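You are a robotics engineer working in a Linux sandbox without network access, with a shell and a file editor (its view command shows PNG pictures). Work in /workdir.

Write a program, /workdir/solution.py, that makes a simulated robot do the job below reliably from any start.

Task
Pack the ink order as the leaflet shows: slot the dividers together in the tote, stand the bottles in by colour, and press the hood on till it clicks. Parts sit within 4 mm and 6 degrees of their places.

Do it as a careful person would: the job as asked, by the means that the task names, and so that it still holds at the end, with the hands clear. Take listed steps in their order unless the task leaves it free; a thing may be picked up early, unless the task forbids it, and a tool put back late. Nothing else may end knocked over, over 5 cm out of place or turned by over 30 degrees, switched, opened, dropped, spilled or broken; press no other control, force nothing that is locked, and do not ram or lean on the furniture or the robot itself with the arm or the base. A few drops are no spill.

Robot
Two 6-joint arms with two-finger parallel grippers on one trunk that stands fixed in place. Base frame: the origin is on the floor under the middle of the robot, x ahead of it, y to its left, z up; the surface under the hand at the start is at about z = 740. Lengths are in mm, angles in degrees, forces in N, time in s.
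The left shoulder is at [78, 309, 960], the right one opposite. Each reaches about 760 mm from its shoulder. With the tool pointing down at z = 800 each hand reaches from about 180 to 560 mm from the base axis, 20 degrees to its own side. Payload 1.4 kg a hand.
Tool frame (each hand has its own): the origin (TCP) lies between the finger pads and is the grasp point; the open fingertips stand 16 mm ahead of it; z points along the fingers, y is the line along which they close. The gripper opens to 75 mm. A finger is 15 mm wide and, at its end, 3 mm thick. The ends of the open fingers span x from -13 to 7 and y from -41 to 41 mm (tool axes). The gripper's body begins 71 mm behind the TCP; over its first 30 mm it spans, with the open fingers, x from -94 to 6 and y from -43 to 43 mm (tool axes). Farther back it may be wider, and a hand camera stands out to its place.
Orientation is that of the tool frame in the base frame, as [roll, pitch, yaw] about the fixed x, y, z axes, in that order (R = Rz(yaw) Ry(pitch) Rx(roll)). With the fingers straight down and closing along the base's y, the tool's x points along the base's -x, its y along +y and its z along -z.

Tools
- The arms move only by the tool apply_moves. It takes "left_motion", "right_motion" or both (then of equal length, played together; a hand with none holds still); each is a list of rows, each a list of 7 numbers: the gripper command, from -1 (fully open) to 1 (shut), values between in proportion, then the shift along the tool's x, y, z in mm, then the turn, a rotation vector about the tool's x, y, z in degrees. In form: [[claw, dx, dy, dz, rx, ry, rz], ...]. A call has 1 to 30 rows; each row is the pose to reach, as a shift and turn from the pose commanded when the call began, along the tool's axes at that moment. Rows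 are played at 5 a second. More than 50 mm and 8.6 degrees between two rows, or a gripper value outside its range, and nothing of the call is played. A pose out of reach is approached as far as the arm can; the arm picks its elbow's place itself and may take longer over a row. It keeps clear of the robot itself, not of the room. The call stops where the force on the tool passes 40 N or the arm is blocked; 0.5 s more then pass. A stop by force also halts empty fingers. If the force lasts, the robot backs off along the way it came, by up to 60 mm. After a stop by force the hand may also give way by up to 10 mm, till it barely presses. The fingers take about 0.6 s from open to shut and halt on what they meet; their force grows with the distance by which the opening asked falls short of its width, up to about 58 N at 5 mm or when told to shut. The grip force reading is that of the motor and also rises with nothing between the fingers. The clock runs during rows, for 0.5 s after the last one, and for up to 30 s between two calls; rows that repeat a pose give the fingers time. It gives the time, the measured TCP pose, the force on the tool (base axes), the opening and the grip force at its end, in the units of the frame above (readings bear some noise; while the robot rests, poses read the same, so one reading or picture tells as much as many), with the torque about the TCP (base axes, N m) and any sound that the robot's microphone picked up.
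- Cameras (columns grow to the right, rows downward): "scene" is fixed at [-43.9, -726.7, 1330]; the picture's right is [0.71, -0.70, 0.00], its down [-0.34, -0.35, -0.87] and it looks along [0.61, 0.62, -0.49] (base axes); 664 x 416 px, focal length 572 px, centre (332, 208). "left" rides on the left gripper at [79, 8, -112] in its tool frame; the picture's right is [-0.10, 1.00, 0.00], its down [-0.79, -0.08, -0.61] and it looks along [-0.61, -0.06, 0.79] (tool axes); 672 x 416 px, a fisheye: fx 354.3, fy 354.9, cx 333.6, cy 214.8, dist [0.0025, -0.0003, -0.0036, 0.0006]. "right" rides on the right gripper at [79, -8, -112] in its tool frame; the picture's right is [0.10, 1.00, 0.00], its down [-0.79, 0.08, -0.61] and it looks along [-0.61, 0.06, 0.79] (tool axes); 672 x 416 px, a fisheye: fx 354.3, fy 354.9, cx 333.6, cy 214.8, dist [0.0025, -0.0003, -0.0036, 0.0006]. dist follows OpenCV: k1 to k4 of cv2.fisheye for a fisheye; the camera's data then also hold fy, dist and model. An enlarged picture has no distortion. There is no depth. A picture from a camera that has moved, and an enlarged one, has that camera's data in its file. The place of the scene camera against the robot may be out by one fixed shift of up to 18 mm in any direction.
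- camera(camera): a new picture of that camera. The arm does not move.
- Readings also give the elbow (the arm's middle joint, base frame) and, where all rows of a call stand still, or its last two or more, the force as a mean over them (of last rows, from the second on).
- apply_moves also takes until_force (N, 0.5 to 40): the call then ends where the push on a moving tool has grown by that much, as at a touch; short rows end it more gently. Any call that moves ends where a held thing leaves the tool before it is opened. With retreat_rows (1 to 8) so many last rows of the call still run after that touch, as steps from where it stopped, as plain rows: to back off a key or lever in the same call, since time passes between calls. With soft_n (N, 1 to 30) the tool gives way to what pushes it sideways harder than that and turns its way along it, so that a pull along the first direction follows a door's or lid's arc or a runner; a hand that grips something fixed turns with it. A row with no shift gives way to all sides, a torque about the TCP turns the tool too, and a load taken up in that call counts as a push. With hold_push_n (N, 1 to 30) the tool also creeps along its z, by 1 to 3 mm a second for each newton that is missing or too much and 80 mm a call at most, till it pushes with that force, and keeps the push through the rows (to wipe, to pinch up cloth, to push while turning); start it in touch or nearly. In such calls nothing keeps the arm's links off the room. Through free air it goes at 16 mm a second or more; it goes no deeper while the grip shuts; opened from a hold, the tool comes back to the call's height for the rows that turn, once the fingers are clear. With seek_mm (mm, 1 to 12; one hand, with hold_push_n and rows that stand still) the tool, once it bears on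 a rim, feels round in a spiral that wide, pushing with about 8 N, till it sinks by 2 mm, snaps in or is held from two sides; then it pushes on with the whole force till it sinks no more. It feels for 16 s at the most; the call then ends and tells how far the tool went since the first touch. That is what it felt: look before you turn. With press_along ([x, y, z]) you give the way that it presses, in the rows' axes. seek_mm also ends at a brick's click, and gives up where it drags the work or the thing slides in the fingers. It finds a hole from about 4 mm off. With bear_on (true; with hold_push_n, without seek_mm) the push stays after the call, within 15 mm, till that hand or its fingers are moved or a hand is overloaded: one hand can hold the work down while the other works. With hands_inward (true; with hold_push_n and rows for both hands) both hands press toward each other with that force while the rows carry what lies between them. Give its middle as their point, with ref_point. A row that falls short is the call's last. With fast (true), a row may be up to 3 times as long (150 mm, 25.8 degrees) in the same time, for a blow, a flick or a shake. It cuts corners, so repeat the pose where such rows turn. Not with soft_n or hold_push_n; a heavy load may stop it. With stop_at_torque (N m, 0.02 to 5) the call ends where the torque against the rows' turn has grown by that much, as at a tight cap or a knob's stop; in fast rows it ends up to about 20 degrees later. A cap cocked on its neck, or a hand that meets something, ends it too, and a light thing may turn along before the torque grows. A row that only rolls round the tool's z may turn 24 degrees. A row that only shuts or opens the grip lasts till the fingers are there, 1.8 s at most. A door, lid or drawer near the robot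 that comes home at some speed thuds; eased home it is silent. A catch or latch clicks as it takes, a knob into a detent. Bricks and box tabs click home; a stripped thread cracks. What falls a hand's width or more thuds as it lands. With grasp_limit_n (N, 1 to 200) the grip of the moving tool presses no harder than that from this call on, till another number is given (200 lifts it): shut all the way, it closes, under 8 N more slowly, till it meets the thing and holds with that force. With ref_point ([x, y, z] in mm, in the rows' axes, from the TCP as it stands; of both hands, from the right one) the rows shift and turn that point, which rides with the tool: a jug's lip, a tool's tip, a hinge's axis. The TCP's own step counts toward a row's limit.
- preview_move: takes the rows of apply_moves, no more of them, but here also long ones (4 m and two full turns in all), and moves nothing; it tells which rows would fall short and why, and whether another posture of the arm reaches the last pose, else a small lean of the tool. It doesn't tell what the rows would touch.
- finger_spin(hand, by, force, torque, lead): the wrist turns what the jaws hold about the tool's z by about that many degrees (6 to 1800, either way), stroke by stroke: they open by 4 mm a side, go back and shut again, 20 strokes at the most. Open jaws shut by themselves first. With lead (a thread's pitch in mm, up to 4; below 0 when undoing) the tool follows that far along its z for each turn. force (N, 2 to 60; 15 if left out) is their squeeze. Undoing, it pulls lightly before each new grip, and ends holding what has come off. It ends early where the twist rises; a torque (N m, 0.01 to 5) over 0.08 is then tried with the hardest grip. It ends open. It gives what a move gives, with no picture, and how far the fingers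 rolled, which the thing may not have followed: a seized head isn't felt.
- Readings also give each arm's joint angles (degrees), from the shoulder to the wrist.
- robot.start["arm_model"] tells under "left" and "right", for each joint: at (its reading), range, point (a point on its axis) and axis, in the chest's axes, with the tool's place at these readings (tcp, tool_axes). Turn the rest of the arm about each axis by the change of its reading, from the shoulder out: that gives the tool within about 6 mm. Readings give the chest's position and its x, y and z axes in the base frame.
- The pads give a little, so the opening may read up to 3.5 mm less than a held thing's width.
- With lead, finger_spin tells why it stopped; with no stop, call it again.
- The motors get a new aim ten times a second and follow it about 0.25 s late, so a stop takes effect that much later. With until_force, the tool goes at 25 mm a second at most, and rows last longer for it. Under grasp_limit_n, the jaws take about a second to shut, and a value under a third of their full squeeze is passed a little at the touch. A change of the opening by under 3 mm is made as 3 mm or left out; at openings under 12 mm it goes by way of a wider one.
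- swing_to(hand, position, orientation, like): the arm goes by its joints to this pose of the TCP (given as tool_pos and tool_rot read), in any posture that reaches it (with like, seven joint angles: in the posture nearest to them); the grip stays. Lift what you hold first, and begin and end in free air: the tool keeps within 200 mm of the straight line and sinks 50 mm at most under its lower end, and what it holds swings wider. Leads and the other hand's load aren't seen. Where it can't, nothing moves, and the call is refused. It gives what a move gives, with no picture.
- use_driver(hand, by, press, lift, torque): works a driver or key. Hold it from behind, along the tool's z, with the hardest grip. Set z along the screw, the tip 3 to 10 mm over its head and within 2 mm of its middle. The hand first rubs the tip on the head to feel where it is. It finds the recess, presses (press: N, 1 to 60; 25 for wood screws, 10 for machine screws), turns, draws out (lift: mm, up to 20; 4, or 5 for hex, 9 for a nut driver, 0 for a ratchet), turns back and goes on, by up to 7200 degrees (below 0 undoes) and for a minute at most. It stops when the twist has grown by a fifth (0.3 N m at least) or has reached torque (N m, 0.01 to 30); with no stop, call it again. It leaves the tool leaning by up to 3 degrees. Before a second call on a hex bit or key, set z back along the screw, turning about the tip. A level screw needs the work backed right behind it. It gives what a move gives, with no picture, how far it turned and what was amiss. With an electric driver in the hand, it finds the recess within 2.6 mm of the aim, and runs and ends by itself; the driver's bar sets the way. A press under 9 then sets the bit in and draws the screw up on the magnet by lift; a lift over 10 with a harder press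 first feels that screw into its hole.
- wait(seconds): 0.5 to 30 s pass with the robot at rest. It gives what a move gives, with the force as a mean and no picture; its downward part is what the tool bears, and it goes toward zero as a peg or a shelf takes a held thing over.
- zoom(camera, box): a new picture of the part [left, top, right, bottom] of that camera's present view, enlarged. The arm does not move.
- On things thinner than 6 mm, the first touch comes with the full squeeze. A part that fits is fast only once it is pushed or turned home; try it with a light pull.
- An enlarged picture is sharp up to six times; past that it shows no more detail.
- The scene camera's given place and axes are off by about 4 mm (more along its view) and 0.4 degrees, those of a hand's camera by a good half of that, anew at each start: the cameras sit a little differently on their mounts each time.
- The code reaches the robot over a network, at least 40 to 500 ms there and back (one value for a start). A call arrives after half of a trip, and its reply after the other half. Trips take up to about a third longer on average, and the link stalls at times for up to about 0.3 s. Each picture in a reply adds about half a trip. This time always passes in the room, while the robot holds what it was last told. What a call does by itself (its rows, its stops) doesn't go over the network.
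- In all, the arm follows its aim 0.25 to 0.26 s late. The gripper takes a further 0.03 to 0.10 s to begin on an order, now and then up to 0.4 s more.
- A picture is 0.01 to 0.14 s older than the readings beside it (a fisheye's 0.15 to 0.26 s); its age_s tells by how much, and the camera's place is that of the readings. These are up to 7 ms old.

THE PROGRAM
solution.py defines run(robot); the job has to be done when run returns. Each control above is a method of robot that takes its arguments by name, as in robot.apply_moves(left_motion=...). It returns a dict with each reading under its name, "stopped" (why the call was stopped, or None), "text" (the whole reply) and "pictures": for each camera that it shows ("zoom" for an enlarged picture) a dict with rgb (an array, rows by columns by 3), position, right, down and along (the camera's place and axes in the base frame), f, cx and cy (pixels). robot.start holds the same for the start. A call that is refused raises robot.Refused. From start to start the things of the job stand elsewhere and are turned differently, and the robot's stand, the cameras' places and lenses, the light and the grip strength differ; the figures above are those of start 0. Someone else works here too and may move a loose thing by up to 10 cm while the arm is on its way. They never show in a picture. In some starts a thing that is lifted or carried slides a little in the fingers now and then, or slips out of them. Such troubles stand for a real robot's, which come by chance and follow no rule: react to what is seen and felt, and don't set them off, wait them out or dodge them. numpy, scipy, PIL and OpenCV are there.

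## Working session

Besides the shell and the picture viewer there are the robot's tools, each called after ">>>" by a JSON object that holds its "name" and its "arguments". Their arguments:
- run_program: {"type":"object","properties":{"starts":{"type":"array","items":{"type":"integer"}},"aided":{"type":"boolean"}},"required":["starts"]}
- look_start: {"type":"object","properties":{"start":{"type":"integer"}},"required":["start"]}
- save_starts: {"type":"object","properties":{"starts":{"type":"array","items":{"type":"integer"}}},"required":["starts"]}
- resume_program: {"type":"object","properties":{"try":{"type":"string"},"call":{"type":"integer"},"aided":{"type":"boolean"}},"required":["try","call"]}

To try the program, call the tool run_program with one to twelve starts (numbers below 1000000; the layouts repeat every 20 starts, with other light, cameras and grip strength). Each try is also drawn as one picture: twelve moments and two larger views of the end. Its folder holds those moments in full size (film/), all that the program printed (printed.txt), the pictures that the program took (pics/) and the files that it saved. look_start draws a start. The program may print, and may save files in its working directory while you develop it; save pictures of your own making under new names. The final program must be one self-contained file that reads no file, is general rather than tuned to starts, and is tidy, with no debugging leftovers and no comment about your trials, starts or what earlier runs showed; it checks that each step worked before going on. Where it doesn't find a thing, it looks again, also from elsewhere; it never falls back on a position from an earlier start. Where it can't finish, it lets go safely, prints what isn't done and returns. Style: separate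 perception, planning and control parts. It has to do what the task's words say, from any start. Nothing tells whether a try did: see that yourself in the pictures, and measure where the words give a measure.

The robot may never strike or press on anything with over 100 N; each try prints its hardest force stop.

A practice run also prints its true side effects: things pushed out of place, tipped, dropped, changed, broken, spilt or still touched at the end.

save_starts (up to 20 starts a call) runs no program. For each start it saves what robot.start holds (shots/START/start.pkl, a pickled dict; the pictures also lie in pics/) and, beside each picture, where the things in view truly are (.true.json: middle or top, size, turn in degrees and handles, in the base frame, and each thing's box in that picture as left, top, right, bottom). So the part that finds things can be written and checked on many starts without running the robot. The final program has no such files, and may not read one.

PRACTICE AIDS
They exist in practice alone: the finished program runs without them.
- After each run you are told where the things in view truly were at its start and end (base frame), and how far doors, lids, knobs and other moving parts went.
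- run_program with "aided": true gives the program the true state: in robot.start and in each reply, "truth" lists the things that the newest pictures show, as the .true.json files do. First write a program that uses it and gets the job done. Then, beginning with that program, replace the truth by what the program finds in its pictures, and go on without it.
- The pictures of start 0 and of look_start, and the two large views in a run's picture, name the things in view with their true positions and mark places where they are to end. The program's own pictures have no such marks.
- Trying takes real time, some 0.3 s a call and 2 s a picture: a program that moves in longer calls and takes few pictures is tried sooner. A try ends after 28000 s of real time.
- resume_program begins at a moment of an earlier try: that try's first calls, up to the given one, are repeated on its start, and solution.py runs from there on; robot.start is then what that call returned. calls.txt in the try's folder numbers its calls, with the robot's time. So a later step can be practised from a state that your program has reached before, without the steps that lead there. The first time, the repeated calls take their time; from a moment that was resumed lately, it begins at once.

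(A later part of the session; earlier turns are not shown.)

>>> {"name": "run_program", "arguments": {"starts": [302,303,304,305,306,307,308,309,310,311,312,313], "aided": false}}

```text
start 302: the program ran to its end; ended at 1480 s after 738 calls; force stops 0; side effects: none; picture: runs/050_start302/film.png
truly, at the start (base frame, mm): short divider middle [525.0, 161.0, 782.0], turned -2.0 degrees; short divider middle [526.0, 199.0, 782.0], turned -2.0 degrees; short divider middle [527.0, 237.0, 782.0], turned -2.0 degrees; long divider middle [528.0, 275.0, 782.0], turned -2.0 degrees; long divider middle [529.0, 313.0, 782.0], turned -2.0 degrees; red ink bottle middle [515.0, -264.0, 791.0], turned -90.0 degrees; blue ink bottle middle [335.0, -121.0, 791.0], turned -94.0 degrees; blue ink bottle middle [341.0, -345.0, 791.0], turned -48.0 degrees; red ink bottle middle [594.0, -191.0, 791.0], turned -17.0 degrees; black ink bottle middle [344.0, -187.0, 791.0], turned -13.0 degrees; black ink bottle middle [385.0, -263.0, 791.0], turned 24.0 degrees; black ink bottle middle [420.0, -379.0, 791.0], turned 40.0 degrees; black ink bottle middle [598.0, -260.0, 791.0], turned 83.0 degrees; red ink bottle middle [495.0, -414.0, 791.0], turned 110.0 degrees; blue ink bottle middle [691.0, -286.0, 791.0], turned 92.0 degrees; blue ink bottle middle [508.0, -200.0, 791.0], turned 111.0 degrees
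truly, at the end (base frame, mm): short divider middle [534.0, 41.0, 784.0], turned 1.0 degrees; short divider middle [535.0, -9.0, 784.0], turned 0.0 degrees; short divider middle [534.0, -59.0, 784.0], turned 0.0 degrees; long divider middle [559.0, -9.0, 784.0], turned -90.0 degrees; long divider middle [509.0, -10.0, 784.0], turned -90.0 degrees; red ink bottle middle [484.0, 64.0, 799.0], turned -59.0 degrees; blue ink bottle middle [584.0, -35.0, 799.0], turned -124.0 degrees; blue ink bottle middle [485.0, -34.0, 799.0], turned -9.0 degrees; red ink bottle middle [585.0, 66.0, 799.0], turned -33.0 degrees; black ink bottle middle [535.0, -34.0, 799.0], turned 26.0 degrees; black ink bottle middle [535.0, 15.0, 799.0], turned 71.0 degrees; black ink bottle middle [535.0, 65.0, 799.0], turned 88.0 degrees; black ink bottle middle [534.0, -84.0, 799.0], turned 119.0 degrees; red ink bottle middle [585.0, -83.0, 799.0], turned 121.0 degrees; blue ink bottle middle [485.0, 15.0, 799.0], turned 172.0 degrees; blue ink bottle middle [585.0, 16.0, 799.0], turned 129.0 degrees
Setback with the red bottles: the red bottle slipped out of the fingers.
The order is packed.

start 303: the program ran to its end; ended at 1841 s after 640 calls; force stops 0; side effects: none; picture: runs/050_start303/film.png
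truly, at the start (base frame, mm): short divider middle [522.0, 120.0, 782.0], turned 3.0 degrees; short divider middle [520.0, 158.0, 782.0], turned 3.0 degrees; short divider middle [518.0, 196.0, 782.0], turned 3.0 degrees; long divider middle [516.0, 234.0, 782.0], turned 3.0 degrees; long divider middle [514.0, 272.0, 782.0], turned 3.0 degrees; red ink bottle middle [504.0, -312.0, 791.0], turned -94.0 degrees; blue ink bottle middle [357.0, -145.0, 791.0], turned -39.0 degrees; blue ink bottle middle [326.0, -376.0, 791.0], turned -45.0 degrees; red ink bottle middle [669.0, -205.0, 791.0], turned 10.0 degrees; black ink bottle middle [376.0, -230.0, 791.0], turned -23.0 degrees; black ink bottle middle [515.0, -393.0, 791.0], turned 18.0 degrees; black ink bottle middle [436.0, -310.0, 791.0], turned 62.0 degrees; black ink bottle middle [652.0, -305.0, 791.0], turned 90.0 degrees; red ink bottle middle [421.0, -420.0, 791.0], turned 76.0 degrees; blue ink bottle middle [562.0, -489.0, 791.0], turned 84.0 degrees; blue ink bottle middle [528.0, -242.0, 791.0], turned 128.0 degrees
truly, at the end (base frame, mm): short divider middle [534.0, -9.0, 784.0], turned -2.0 degrees; short divider middle [534.0, -60.0, 784.0], turned 0.0 degrees; short divider middle [535.0, -109.0, 784.0], turned -1.0 degrees; long divider middle [510.0, -59.0, 784.0], turned -90.0 degrees; long divider middle [560.0, -60.0, 784.0], turned -90.0 degrees; red ink bottle middle [586.0, -133.0, 799.0], turned -87.0 degrees; blue ink bottle middle [585.0, -34.0, 799.0], turned -39.0 degrees; blue ink bottle middle [484.0, -85.0, 799.0], turned 3.0 degrees; red ink bottle middle [485.0, 15.0, 799.0], turned 54.0 degrees; black ink bottle middle [536.0, 16.0, 799.0], turned -3.0 degrees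; black ink bottle middle [536.0, -85.0, 799.0], turned 108.0 degrees; black ink bottle middle [536.0, -36.0, 799.0], turned 120.0 degrees; black ink bottle middle [535.0, -136.0, 799.0], turned 151.0 degrees; red ink bottle middle [586.0, 14.0, 799.0], turned 92.0 degrees; blue ink bottle middle [585.0, -85.0, 799.0], turned 127.0 degrees; blue ink bottle middle [485.0, -34.0, 799.0], turned 157.0 degrees
The order is packed.

start 304: the program ran to its end; ended at 1542 s after 722 calls; force stops 0; side effects: none; picture: runs/050_start304/film.png
truly, at the start (base frame, mm): short divider middle [524.0, 104.0, 782.0], turned -2.0 degrees; short divider middle [525.0, 142.0, 782.0], turned -2.0 degrees; short divider middle [527.0, 180.0, 782.0], turned -2.0 degrees; long divider middle [528.0, 218.0, 782.0], turned -2.0 degrees; long divider middle [530.0, 256.0, 782.0], turned -2.0 degrees; red ink bottle middle [526.0, -315.0, 791.0], turned -89.0 degrees; blue ink bottle middle [352.0, -162.0, 791.0], turned -89.0 degrees; blue ink bottle middle [387.0, -488.0, 791.0], turned -44.0 degrees; red ink bottle middle [594.0, -235.0, 791.0], turned -21.0 degrees; black ink bottle middle [404.0, -278.0, 791.0], turned -5.0 degrees; black ink bottle middle [519.0, -389.0, 791.0], turned 23.0 degrees; black ink bottle middle [358.0, -362.0, 791.0], turned 37.0 degrees; black ink bottle middle [594.0, -310.0, 791.0], turned 74.0 degrees; red ink bottle middle [476.0, -472.0, 791.0], turned 111.0 degrees; blue ink bottle middle [715.0, -448.0, 791.0], turned 151.0 degrees; blue ink bottle middle [501.0, -232.0, 791.0], turned 138.0 degrees
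truly, at the end (base frame, mm): short divider middle [535.0, -9.0, 784.0], turned 1.0 degrees; short divider middle [535.0, -59.0, 784.0], turned 1.0 degrees; short divider middle [534.0, -109.0, 784.0], turned -1.0 degrees; long divider middle [509.0, -59.0, 784.0], turned -90.0 degrees; long divider middle [560.0, -59.0, 784.0], turned -90.0 degrees; red ink bottle middle [484.0, 15.0, 799.0], turned -48.0 degrees; blue ink bottle middle [585.0, -35.0, 799.0], turned -95.0 degrees; blue ink bottle middle [586.0, -84.0, 799.0], turned 11.0 degrees; red ink bottle middle [586.0, 17.0, 799.0], turned -31.0 degrees; black ink bottle middle [536.0, -133.0, 799.0], turned 42.0 degrees; black ink bottle middle [535.0, -84.0, 799.0], turned 96.0 degrees; black ink bottle middle [535.0, 16.0, 799.0], turned 90.0 degrees; black ink bottle middle [535.0, -33.0, 799.0], turned 136.0 degrees; red ink bottle middle [486.0, -134.0, 799.0], turned 89.0 degrees; blue ink bottle middle [485.0, -36.0, 799.0], turned 170.0 degrees; blue ink bottle middle [485.0, -84.0, 799.0], turned 139.0 degrees
Setback with the blue bottles: the blue bottle slipped out of the fingers.
Setback with the blue bottles: the blue bottle slipped out of the fingers.
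Setback with the blue bottles: the blue bottle slipped out of the fingers.
The order is packed.

start 305: the program ran to its end; ended at 1281 s after 528 calls; force stops 0; side effects: none; picture: runs/050_start305/film.png
truly, at the start (base frame, mm): short divider middle [538.0, 155.0, 782.0], turned -7.0 degrees; short divider middle [543.0, 193.0, 782.0], turned -7.0 degrees; short divider middle [548.0, 231.0, 782.0], turned -7.0 degrees; long divider middle [552.0, 269.0, 782.0], turned -7.0 degrees; long divider middle [557.0, 306.0, 782.0], turned -7.0 degrees; red ink bottle middle [508.0, -263.0, 791.0], turned -95.0 degrees; blue ink bottle middle [378.0, -137.0, 791.0], turned -62.0 degrees; blue ink bottle middle [356.0, -277.0, 791.0], turned -55.0 degrees; red ink bottle middle [607.0, -180.0, 791.0], turned -1.0 degrees; black ink bottle middle [439.0, -248.0, 791.0], turned -13.0 degrees; black ink bottle middle [515.0, -338.0, 791.0], turned 25.0 degrees; black ink bottle middle [435.0, -328.0, 791.0], turned 45.0 degrees; black ink bottle middle [579.0, -262.0, 791.0], turned 78.0 degrees; red ink bottle middle [466.0, -416.0, 791.0], turned 92.0 degrees; blue ink bottle middle [559.0, -452.0, 791.0], turned 129.0 degrees; blue ink bottle middle [536.0, -191.0, 791.0], turned 145.0 degrees
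truly, at the end (base frame, mm): short divider middle [534.0, 40.0, 784.0], turned 1.0 degrees; short divider middle [534.0, -10.0, 784.0], turned -1.0 degrees; short divider middle [534.0, -59.0, 784.0], turned -1.0 degrees; long divider middle [559.0, -10.0, 784.0], turned -90.0 degrees; long divider middle [509.0, -10.0, 784.0], turned -90.0 degrees; red ink bottle middle [485.0, -83.0, 799.0], turned -137.0 degrees; blue ink bottle middle [485.0, -35.0, 799.0], turned -131.0 degrees; blue ink bottle middle [485.0, 15.0, 799.0], turned -17.0 degrees; red ink bottle middle [583.0, 65.0, 799.0], turned -13.0 degrees; black ink bottle middle [535.0, 67.0, 799.0], turned 15.0 degrees; black ink bottle middle [535.0, -35.0, 799.0], turned 91.0 degrees; black ink bottle middle [534.0, -84.0, 799.0], turned 123.0 degrees; black ink bottle middle [535.0, 16.0, 799.0], turned 133.0 degrees; red ink bottle middle [485.0, 65.0, 799.0], turned 161.0 degrees; blue ink bottle middle [586.0, -35.0, 799.0], turned 167.0 degrees; blue ink bottle middle [584.0, 15.0, 799.0], turned 164.0 degrees
The order is packed.

start 306: the program ran to its end; ended at 1449 s after 573 calls; force stops 0; side effects: none; picture: runs/050_start306/film.png
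truly, at the start (base frame, mm): short divider middle [539.0, 118.0, 782.0], turned 2.0 degrees; short divider middle [538.0, 156.0, 782.0], turned 2.0 degrees; short divider middle [537.0, 194.0, 782.0], turned 2.0 degrees; long divider middle [536.0, 232.0, 782.0], turned 2.0 degrees; long divider middle [535.0, 270.0, 782.0], turned 2.0 degrees; red ink bottle middle [513.0, -312.0, 791.0], turned -93.0 degrees; blue ink bottle middle [328.0, -159.0, 791.0], turned -45.0 degrees; blue ink bottle middle [323.0, -370.0, 791.0], turned -25.0 degrees; red ink bottle middle [590.0, -240.0, 791.0], turned -21.0 degrees; black ink bottle middle [328.0, -270.0, 791.0], turned -18.0 degrees; black ink bottle middle [515.0, -389.0, 791.0], turned 25.0 degrees; black ink bottle middle [420.0, -401.0, 791.0], turned 73.0 degrees; black ink bottle middle [590.0, -314.0, 791.0], turned 71.0 degrees; red ink bottle middle [464.0, -499.0, 791.0], turned 97.0 degrees; blue ink bottle middle [559.0, -501.0, 791.0], turned 113.0 degrees; blue ink bottle middle [414.0, -235.0, 791.0], turned 174.0 degrees
truly, at the end (base frame, mm): short divider middle [534.0, -10.0, 784.0], turned 0.0 degrees; short divider middle [535.0, -61.0, 784.0], turned -1.0 degrees; short divider middle [535.0, -110.0, 784.0], turned -1.0 degrees; long divider middle [510.0, -60.0, 784.0], turned -90.0 degrees; long divider middle [560.0, -60.0, 784.0], turned -90.0 degrees; red ink bottle middle [486.0, -136.0, 799.0], turned -141.0 degrees; blue ink bottle middle [585.0, -36.0, 799.0], turned -46.0 degrees; blue ink bottle middle [485.0, -36.0, 799.0], turned 15.0 degrees; red ink bottle middle [586.0, -135.0, 799.0], turned 16.0 degrees; black ink bottle middle [535.0, -84.0, 799.0], turned 36.0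 degrees; black ink bottle middle [535.0, -36.0, 799.0], turned 90.0 degrees; black ink bottle middle [534.0, -136.0, 799.0], turned 103.0 degrees; black ink bottle middle [534.0, 14.0, 799.0], turned 113.0 degrees; red ink bottle middle [483.0, 14.0, 799.0], turned 157.0 degrees; blue ink bottle middle [484.0, -85.0, 799.0], turned -126.0 degrees; blue ink bottle middle [585.0, -85.0, 799.0], turned -174.0 degrees
Setback with the blue bottles: the blue bottle slipped out of the fingers.
Setback with the blue bottles: the blue bottle slipped out of the fingers.
The order is packed.

start 307: the program ran to its end; ended at 1345 s after 613 calls; force stops 0; side effects: none; picture: runs/050_start307/film.png
truly, at the start (base frame, mm): short divider middle [521.0, 166.0, 782.0], turned -11.0 degrees; short divider middle [528.0, 203.0, 782.0], turned -11.0 degrees; short divider middle [535.0, 240.0, 782.0], turned -11.0 degrees; long divider middle [543.0, 278.0, 782.0], turned -11.0 degrees; long divider middle [550.0, 315.0, 782.0], turned -11.0 degrees; red ink bottle middle [503.0, -264.0, 791.0], turned -96.0 degrees; blue ink bottle middle [394.0, -119.0, 791.0], turned -68.0 degrees; blue ink bottle middle [413.0, -426.0, 791.0], turned -66.0 degrees; red ink bottle middle [673.0, -186.0, 791.0], turned -20.0 degrees; black ink bottle middle [360.0, -194.0, 791.0], turned 18.0 degrees; black ink bottle middle [518.0, -337.0, 791.0], turned 19.0 degrees; black ink bottle middle [328.0, -321.0, 791.0], turned 43.0 degrees; black ink bottle middle [671.0, -275.0, 791.0], turned 60.0 degrees; red ink bottle middle [405.0, -326.0, 791.0], turned 115.0 degrees; blue ink bottle middle [625.0, -456.0, 791.0], turned 83.0 degrees; blue ink bottle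 middle [506.0, -181.0, 791.0], turned 142.0 degrees
truly, at the end (base frame, mm): short divider middle [534.0, -10.0, 784.0], turned -1.0 degrees; short divider middle [534.0, -60.0, 784.0], turned 1.0 degrees; short divider middle [534.0, 40.0, 784.0], turned 0.0 degrees; long divider middle [559.0, -10.0, 784.0], turned -90.0 degrees; long divider middle [510.0, -10.0, 784.0], turned -90.0 degrees; red ink bottle middle [583.0, 67.0, 799.0], turned -99.0 degrees; blue ink bottle middle [584.0, -34.0, 799.0], turned -79.0 degrees; blue ink bottle middle [587.0, 16.0, 799.0], turned -17.0 degrees; red ink bottle middle [484.0, -85.0, 799.0], turned -14.0 degrees; black ink bottle middle [535.0, 67.0, 799.0], turned 37.0 degrees; black ink bottle middle [535.0, 15.0, 799.0], turned 80.0 degrees; black ink bottle middle [535.0, -34.0, 799.0], turned 119.0 degrees; black ink bottle middle [533.0, -84.0, 799.0], turned 95.0 degrees; red ink bottle middle [486.0, 66.0, 799.0], turned -179.0 degrees; blue ink bottle middle [486.0, -34.0, 799.0], turned 147.0 degrees; blue ink bottle middle [485.0, 16.0, 799.0], turned 174.0 degrees
The order is packed.

start 308: the program ran to its end; ended at 1619 s after 604 calls; force stops 0; side effects: none; picture: runs/050_start308/film.png
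truly, at the start (base frame, mm): short divider middle [510.0, 169.0, 782.0], turned -5.0 degrees; short divider middle [514.0, 207.0, 782.0], turned -5.0 degrees; short divider middle [517.0, 245.0, 782.0], turned -5.0 degrees; long divider middle [520.0, 283.0, 782.0], turned -5.0 degrees; long divider middle [524.0, 321.0, 782.0], turned -5.0 degrees; red ink bottle middle [509.0, -262.0, 791.0], turned -94.0 degrees; blue ink bottle middle [362.0, -120.0, 791.0], turned -93.0 degrees; blue ink bottle middle [351.0, -355.0, 791.0], turned -71.0 degrees; red ink bottle middle [634.0, -176.0, 791.0], turned -24.0 degrees; black ink bottle middle [392.0, -230.0, 791.0], turned 2.0 degrees; black ink bottle middle [515.0, -338.0, 791.0], turned 25.0 degrees; black ink bottle middle [430.0, -361.0, 791.0], turned 46.0 degrees; black ink bottle middle [635.0, -265.0, 791.0], turned 85.0 degrees; red ink bottle middle [514.0, -436.0, 791.0], turned 88.0 degrees; blue ink bottle middle [598.0, -450.0, 791.0], turned 119.0 degrees; blue ink bottle middle [516.0, -190.0, 791.0], turned 135.0 degrees
truly, at the end (base frame, mm): short divider middle [534.0, 41.0, 784.0], turned 1.0 degrees; short divider middle [534.0, -9.0, 784.0], turned -1.0 degrees; short divider middle [535.0, -59.0, 784.0], turned 0.0 degrees; long divider middle [560.0, -9.0, 784.0], turned -90.0 degrees; long divider middle [510.0, -9.0, 784.0], turned -90.0 degrees; red ink bottle middle [586.0, -84.0, 799.0], turned -82.0 degrees; blue ink bottle middle [585.0, -35.0, 799.0], turned -105.0 degrees; blue ink bottle middle [583.0, 14.0, 799.0], turned -30.0 degrees; red ink bottle middle [486.0, 68.0, 799.0], turned 18.0 degrees; black ink bottle middle [536.0, 15.0, 799.0], turned 50.0 degrees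; black ink bottle middle [536.0, -35.0, 799.0], turned 94.0 degrees; black ink bottle middle [536.0, 67.0, 799.0], turned 93.0 degrees; black ink bottle middle [536.0, -85.0, 799.0], turned 141.0 degrees; red ink bottle middle [486.0, -84.0, 799.0], turned 61.0 degrees; blue ink bottle middle [487.0, -33.0, 799.0], turned 101.0 degrees; blue ink bottle middle [485.0, 15.0, 799.0], turned 160.0 degrees
Setback with the blue bottles: the blue bottle slipped out of the fingers.
The order is packed.

start 309: the program ran to its end; ended at 1288 s after 600 calls; force stops 0; side effects: none; picture: runs/050_start309/film.png
truly, at the start (base frame, mm): short divider middle [529.0, 154.0, 782.0], turned 1.0 degrees; short divider middle [528.0, 192.0, 782.0], turned 1.0 degrees; short divider middle [528.0, 230.0, 782.0], turned 1.0 degrees; long divider middle [528.0, 268.0, 782.0], turned 1.0 degrees; long divider middle [527.0, 306.0, 782.0], turned 1.0 degrees; red ink bottle middle [504.0, -264.0, 791.0], turned -88.0 degrees; blue ink bottle middle [352.0, -117.0, 791.0], turned -68.0 degrees; blue ink bottle middle [384.0, -433.0, 791.0], turned -39.0 degrees; red ink bottle middle [596.0, -185.0, 791.0], turned -18.0 degrees; black ink bottle middle [366.0, -276.0, 791.0], turned 12.0 degrees; black ink bottle middle [514.0, -342.0, 791.0], turned 24.0 degrees; black ink bottle middle [420.0, -349.0, 791.0], turned 42.0 degrees; black ink bottle middle [646.0, -262.0, 791.0], turned 91.0 degrees; red ink bottle middle [467.0, -457.0, 791.0], turned 75.0 degrees; blue ink bottle middle [581.0, -434.0, 791.0], turned 103.0 degrees; blue ink bottle middle [519.0, -178.0, 791.0], turned 137.0 degrees
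truly, at the end (base frame, mm): short divider middle [533.0, 40.0, 784.0], turned 1.0 degrees; short divider middle [534.0, -9.0, 784.0], turned 0.0 degrees; short divider middle [534.0, -60.0, 784.0], turned 0.0 degrees; long divider middle [509.0, -10.0, 784.0], turned -90.0 degrees; long divider middle [559.0, -9.0, 784.0], turned -90.0 degrees; red ink bottle middle [584.0, 67.0, 799.0], turned -91.0 degrees; blue ink bottle middle [584.0, 16.0, 799.0], turned -68.0 degrees; blue ink bottle middle [485.0, -34.0, 799.0], turned -39.0 degrees; red ink bottle middle [584.0, -84.0, 799.0], turned 15.0 degrees; black ink bottle middle [535.0, 67.0, 799.0], turned 40.0 degrees; black ink bottle middle [535.0, 17.0, 799.0], turned 86.0 degrees; black ink bottle middle [536.0, -84.0, 799.0], turned 170.0 degrees; black ink bottle middle [534.0, -34.0, 799.0], turned 134.0 degrees; red ink bottle middle [485.0, -82.0, 799.0], turned 64.0 degrees; blue ink bottle middle [485.0, 16.0, 799.0], turned 147.0 degrees; blue ink bottle middle [585.0, -33.0, 799.0], turned 148.0 degrees
Setback with the black bottles: the black bottle slipped out of the fingers.
Setback with the black bottles: the black bottle slipped out of the fingers.
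The order is packed.

start 310: the program ran to its end; ended at 1239 s after 565 calls; force stops 0; side effects: none; picture: runs/050_start310/film.png
truly, at the start (base frame, mm): short divider middle [520.0, 162.0, 782.0], turned 9.0 degrees; short divider middle [514.0, 200.0, 782.0], turned 9.0 degrees; short divider middle [509.0, 237.0, 782.0], turned 9.0 degrees; long divider middle [503.0, 275.0, 782.0], turned 9.0 degrees; long divider middle [497.0, 312.0, 782.0], turned 9.0 degrees; red ink bottle middle [521.0, -267.0, 791.0], turned -89.0 degrees; blue ink bottle middle [370.0, -162.0, 791.0], turned -79.0 degrees; blue ink bottle middle [363.0, -354.0, 791.0], turned -28.0 degrees; red ink bottle middle [642.0, -196.0, 791.0], turned -13.0 degrees; black ink bottle middle [344.0, -240.0, 791.0], turned -33.0 degrees; black ink bottle middle [518.0, -333.0, 791.0], turned 11.0 degrees; black ink bottle middle [439.0, -325.0, 791.0], turned 73.0 degrees; black ink bottle middle [681.0, -283.0, 791.0], turned 72.0 degrees; red ink bottle middle [493.0, -454.0, 791.0], turned 108.0 degrees; blue ink bottle middle [646.0, -435.0, 791.0], turned 138.0 degrees; blue ink bottle middle [546.0, -182.0, 791.0], turned 139.0 degrees
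truly, at the end (base frame, mm): short divider middle [533.0, 39.0, 784.0], turned 2.0 degrees; short divider middle [533.0, -11.0, 784.0], turned 0.0 degrees; short divider middle [534.0, -61.0, 784.0], turned 0.0 degrees; long divider middle [509.0, -11.0, 784.0], turned -90.0 degrees; long divider middle [559.0, -10.0, 784.0], turned -90.0 degrees; red ink bottle middle [484.0, 65.0, 799.0], turned -51.0 degrees; blue ink bottle middle [584.0, -36.0, 799.0], turned -70.0 degrees; blue ink bottle middle [585.0, 15.0, 799.0], turned 13.0 degrees; red ink bottle middle [484.0, -85.0, 799.0], turned 28.0 degrees; black ink bottle middle [535.0, 14.0, 799.0], turned 19.0 degrees; black ink bottle middle [535.0, -36.0, 799.0], turned 65.0 degrees; black ink bottle middle [534.0, 66.0, 799.0], turned 115.0 degrees; black ink bottle middle [533.0, -85.0, 799.0], turned 107.0 degrees; red ink bottle middle [586.0, 65.0, 799.0], turned 132.0 degrees; blue ink bottle middle [483.0, -35.0, 799.0], turned -150.0 degrees; blue ink bottle middle [484.0, 14.0, 799.0], turned 167.0 degrees
Setback with the red bottles: the red bottle slipped out of the fingers.
The order is packed.

start 311: the program ran to its end; ended at 1507 s after 676 calls; force stops 0; side effects: none; picture: runs/050_start311/film.png
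truly, at the start (base frame, mm): short divider middle [544.0, 114.0, 782.0], turned 4.0 degrees; short divider middle [542.0, 152.0, 782.0], turned 4.0 degrees; short divider middle [539.0, 190.0, 782.0], turned 4.0 degrees; long divider middle [537.0, 228.0, 782.0], turned 4.0 degrees; long divider middle [534.0, 266.0, 782.0], turned 4.0 degrees; red ink bottle middle [515.0, -314.0, 791.0], turned -90.0 degrees; blue ink bottle middle [359.0, -119.0, 791.0], turned -95.0 degrees; blue ink bottle middle [325.0, -336.0, 791.0], turned -73.0 degrees; red ink bottle middle [599.0, -237.0, 791.0], turned -31.0 degrees; black ink bottle middle [332.0, -221.0, 791.0], turned -15.0 degrees; black ink bottle middle [516.0, -380.0, 791.0], turned 28.0 degrees; black ink bottle middle [429.0, -351.0, 791.0], turned 35.0 degrees; black ink bottle middle [607.0, -306.0, 791.0], turned 83.0 degrees; red ink bottle middle [500.0, -504.0, 791.0], turned 104.0 degrees; blue ink bottle middle [625.0, -500.0, 791.0], turned 130.0 degrees; blue ink bottle middle [504.0, -243.0, 791.0], turned 165.0 degrees
truly, at the end (base frame, mm): short divider middle [535.0, -10.0, 784.0], turned 0.0 degrees; short divider middle [535.0, -60.0, 784.0], turned -1.0 degrees; short divider middle [535.0, -110.0, 784.0], turned -1.0 degrees; long divider middle [510.0, -60.0, 784.0], turned -90.0 degrees; long divider middle [560.0, -61.0, 784.0], turned -90.0 degrees; red ink bottle middle [484.0, -133.0, 799.0], turned -154.0 degrees; blue ink bottle middle [586.0, -85.0, 799.0], turned -114.0 degrees; blue ink bottle middle [486.0, -85.0, 799.0], turned -33.0 degrees; red ink bottle middle [586.0, 17.0, 799.0], turned -50.0 degrees; black ink bottle middle [534.0, -134.0, 799.0], turned 107.0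 degrees; black ink bottle middle [536.0, -86.0, 799.0], turned 104.0 degrees; black ink bottle middle [534.0, 15.0, 799.0], turned 77.0 degrees; black ink bottle middle [536.0, -35.0, 799.0], turned 141.0 degrees; red ink bottle middle [585.0, -135.0, 799.0], turned 133.0 degrees; blue ink bottle middle [485.0, -35.0, 799.0], turned -146.0 degrees; blue ink bottle middle [585.0, -35.0, 799.0], turned -178.0 degrees
Setback with the black bottles: the black bottle slipped out of the fingers.
Setback with the red bottles: the red bottle slipped out of the fingers.
Setback with the red bottles: the red bottle slipped out of the fingers.
The order is packed.

start 312: the program ran to its end; ended at 1289 s after 570 calls; force stops 0; side effects: none; picture: runs/050_start312/film.png
truly, at the start (base frame, mm): short divider middle [535.0, 112.0, 782.0], turned 6.0 degrees; short divider middle [531.0, 150.0, 782.0], turned 6.0 degrees; short divider middle [528.0, 188.0, 782.0], turned 6.0 degrees; long divider middle [524.0, 225.0, 782.0], turned 6.0 degrees; long divider middle [520.0, 263.0, 782.0], turned 6.0 degrees; red ink bottle middle [518.0, -310.0, 791.0], turned -80.0 degrees; blue ink bottle middle [378.0, -132.0, 791.0], turned -69.0 degrees; blue ink bottle middle [318.0, -396.0, 791.0], turned -72.0 degrees; red ink bottle middle [646.0, -223.0, 791.0], turned -4.0 degrees; black ink bottle middle [389.0, -280.0, 791.0], turned 4.0 degrees; black ink bottle middle [515.0, -388.0, 791.0], turned 25.0 degrees; black ink bottle middle [433.0, -400.0, 791.0], turned 44.0 degrees; black ink bottle middle [605.0, -313.0, 791.0], turned 55.0 degrees; red ink bottle middle [468.0, -494.0, 791.0], turned 101.0 degrees; blue ink bottle middle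 [673.0, -386.0, 791.0], turned 79.0 degrees; blue ink bottle middle [574.0, -237.0, 791.0], turned 131.0 degrees
truly, at the end (base frame, mm): short divider middle [534.0, -9.0, 784.0], turned 1.0 degrees; short divider middle [533.0, -59.0, 784.0], turned 1.0 degrees; short divider middle [535.0, -109.0, 784.0], turned 0.0 degrees; long divider middle [509.0, -58.0, 784.0], turned -90.0 degrees; long divider middle [559.0, -59.0, 784.0], turned -90.0 degrees; red ink bottle middle [485.0, 14.0, 799.0], turned -40.0 degrees; blue ink bottle middle [585.0, -34.0, 799.0], turned -67.0 degrees; blue ink bottle middle [483.0, -85.0, 799.0], turned -39.0 degrees; red ink bottle middle [485.0, -135.0, 799.0], turned 52.0 degrees; black ink bottle middle [534.0, 16.0, 799.0], turned 35.0 degrees; black ink bottle middle [534.0, -85.0, 799.0], turned 88.0 degrees; black ink bottle middle [535.0, -33.0, 799.0], turned 129.0 degrees; black ink bottle middle [535.0, -134.0, 799.0], turned 123.0 degrees; red ink bottle middle [583.0, 15.0, 799.0], turned 126.0 degrees; blue ink bottle middle [486.0, -35.0, 799.0], turned 146.0 degrees; blue ink bottle middle [585.0, -84.0, 799.0], turned 150.0 degrees
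Setback with the hood: the hood slipped out of the fingers.
The order is packed.

start 313: the program ran to its end; ended at 1183 s after 552 calls; force stops 0; side effects: none; picture: runs/050_start313/film.png
truly, at the start (base frame, mm): short divider middle [546.0, 70.0, 782.0], turned -2.0 degrees; short divider middle [547.0, 108.0, 782.0], turned -2.0 degrees; short divider middle [549.0, 146.0, 782.0], turned -2.0 degrees; long divider middle [550.0, 184.0, 782.0], turned -2.0 degrees; long divider middle [551.0, 222.0, 782.0], turned -2.0 degrees; red ink bottle middle [509.0, -367.0, 791.0], turned -101.0 degrees; blue ink bottle middle [324.0, -192.0, 791.0], turned -30.0 degrees; blue ink bottle middle [444.0, -515.0, 791.0], turned -32.0 degrees; red ink bottle middle [600.0, -281.0, 791.0], turned -7.0 degrees; black ink bottle middle [408.0, -339.0, 791.0], turned -13.0 degrees; black ink bottle middle [515.0, -438.0, 791.0], turned 25.0 degrees; black ink bottle middle [384.0, -425.0, 791.0], turned 32.0 degrees; black ink bottle middle [620.0, -353.0, 791.0], turned 78.0 degrees; red ink bottle middle [515.0, -532.0, 791.0], turned 99.0 degrees; blue ink bottle middle [664.0, -544.0, 791.0], turned 110.0 degrees; blue ink bottle middle [487.0, -296.0, 791.0], turned 160.0 degrees
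truly, at the end (base frame, mm): short divider middle [534.0, -160.0, 784.0], turned 1.0 degrees; short divider middle [534.0, -59.0, 784.0], turned 2.0 degrees; short divider middle [535.0, -109.0, 784.0], turned 1.0 degrees; long divider middle [509.0, -110.0, 784.0], turned -90.0 degrees; long divider middle [559.0, -109.0, 784.0], turned -90.0 degrees; red ink bottle middle [586.0, -33.0, 799.0], turned -101.0 degrees; blue ink bottle middle [485.0, -85.0, 799.0], turned -30.0 degrees; blue ink bottle middle [585.0, -86.0, 799.0], turned 18.0 degrees; red ink bottle middle [585.0, -184.0, 799.0], turned 48.0 degrees; black ink bottle middle [536.0, -85.0, 799.0], turned 58.0 degrees; black ink bottle middle [535.0, -34.0, 799.0], turned 74.0 degrees; black ink bottle middle [535.0, -134.0, 799.0], turned 116.0 degrees; black ink bottle middle [535.0, -185.0, 799.0], turned 151.0 degrees; red ink bottle middle [485.0, -184.0, 799.0], turned 76.0 degrees; blue ink bottle middle [484.0, -135.0, 799.0], turned 159.0 degrees; blue ink bottle middle [585.0, -133.0, 799.0], turned 152.0 degrees
The order is packed.
```

```bash
cd /workdir && ls runs/050_start302 && cat tmp/ends.py && export OMP_NUM_THREADS=1 && python tmp/ends.py 050; for d in runs/050_*; do echo $d $(grep -ci "snap\|click" $d/calls.txt); done; tail -5 runs/050_start302/calls.txt | cut -c1-300
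```

```text
calls.txt
film
film.png
pics
printed.txt
solution.py
import glob,cv2,numpy as np,sys
run=sys.argv[1]
A=[];B=[]
for d in sorted(glob.glob(f'runs/{run}_start*')):
    files=sorted(glob.glob(d+'/pics/*_zoom.png'),key=lambda f:int(f.split('/')[-1].split('_')[0]))
    im=cv2.imread(files[-1]); im=np.clip(255*(im/np.percentile(im,99))**0.8,0,255).astype(np.uint8)
    im=cv2.resize(im,(400,300),interpolation=cv2.INTER_AREA); cv2.putText(im,d.split('start')[1],(3,22),0,.8,(0,255,255),2);A.append(im)
while len(A)%4: A.append(A[0]*0)
cv2.imwrite('tmp/m.png',np.vstack([np.hstack(A[i:i+4]) for i in range(0,len(A),4)]))
runs/050_start302 0
runs/050_start303 0
runs/050_start304 0
runs/050_start305 0
runs/050_start306 0
runs/050_start307 0
runs/050_start308 0
runs/050_start309 0
runs/050_start310 0
runs/050_start311 0
runs/050_start312 0
runs/050_start313 0
734 1466.3 s apply_moves
735 1468.1 s apply_moves
736 1470.0 s apply_moves
737 1474.8 s apply_moves
738 1479.5 s apply_moves
```

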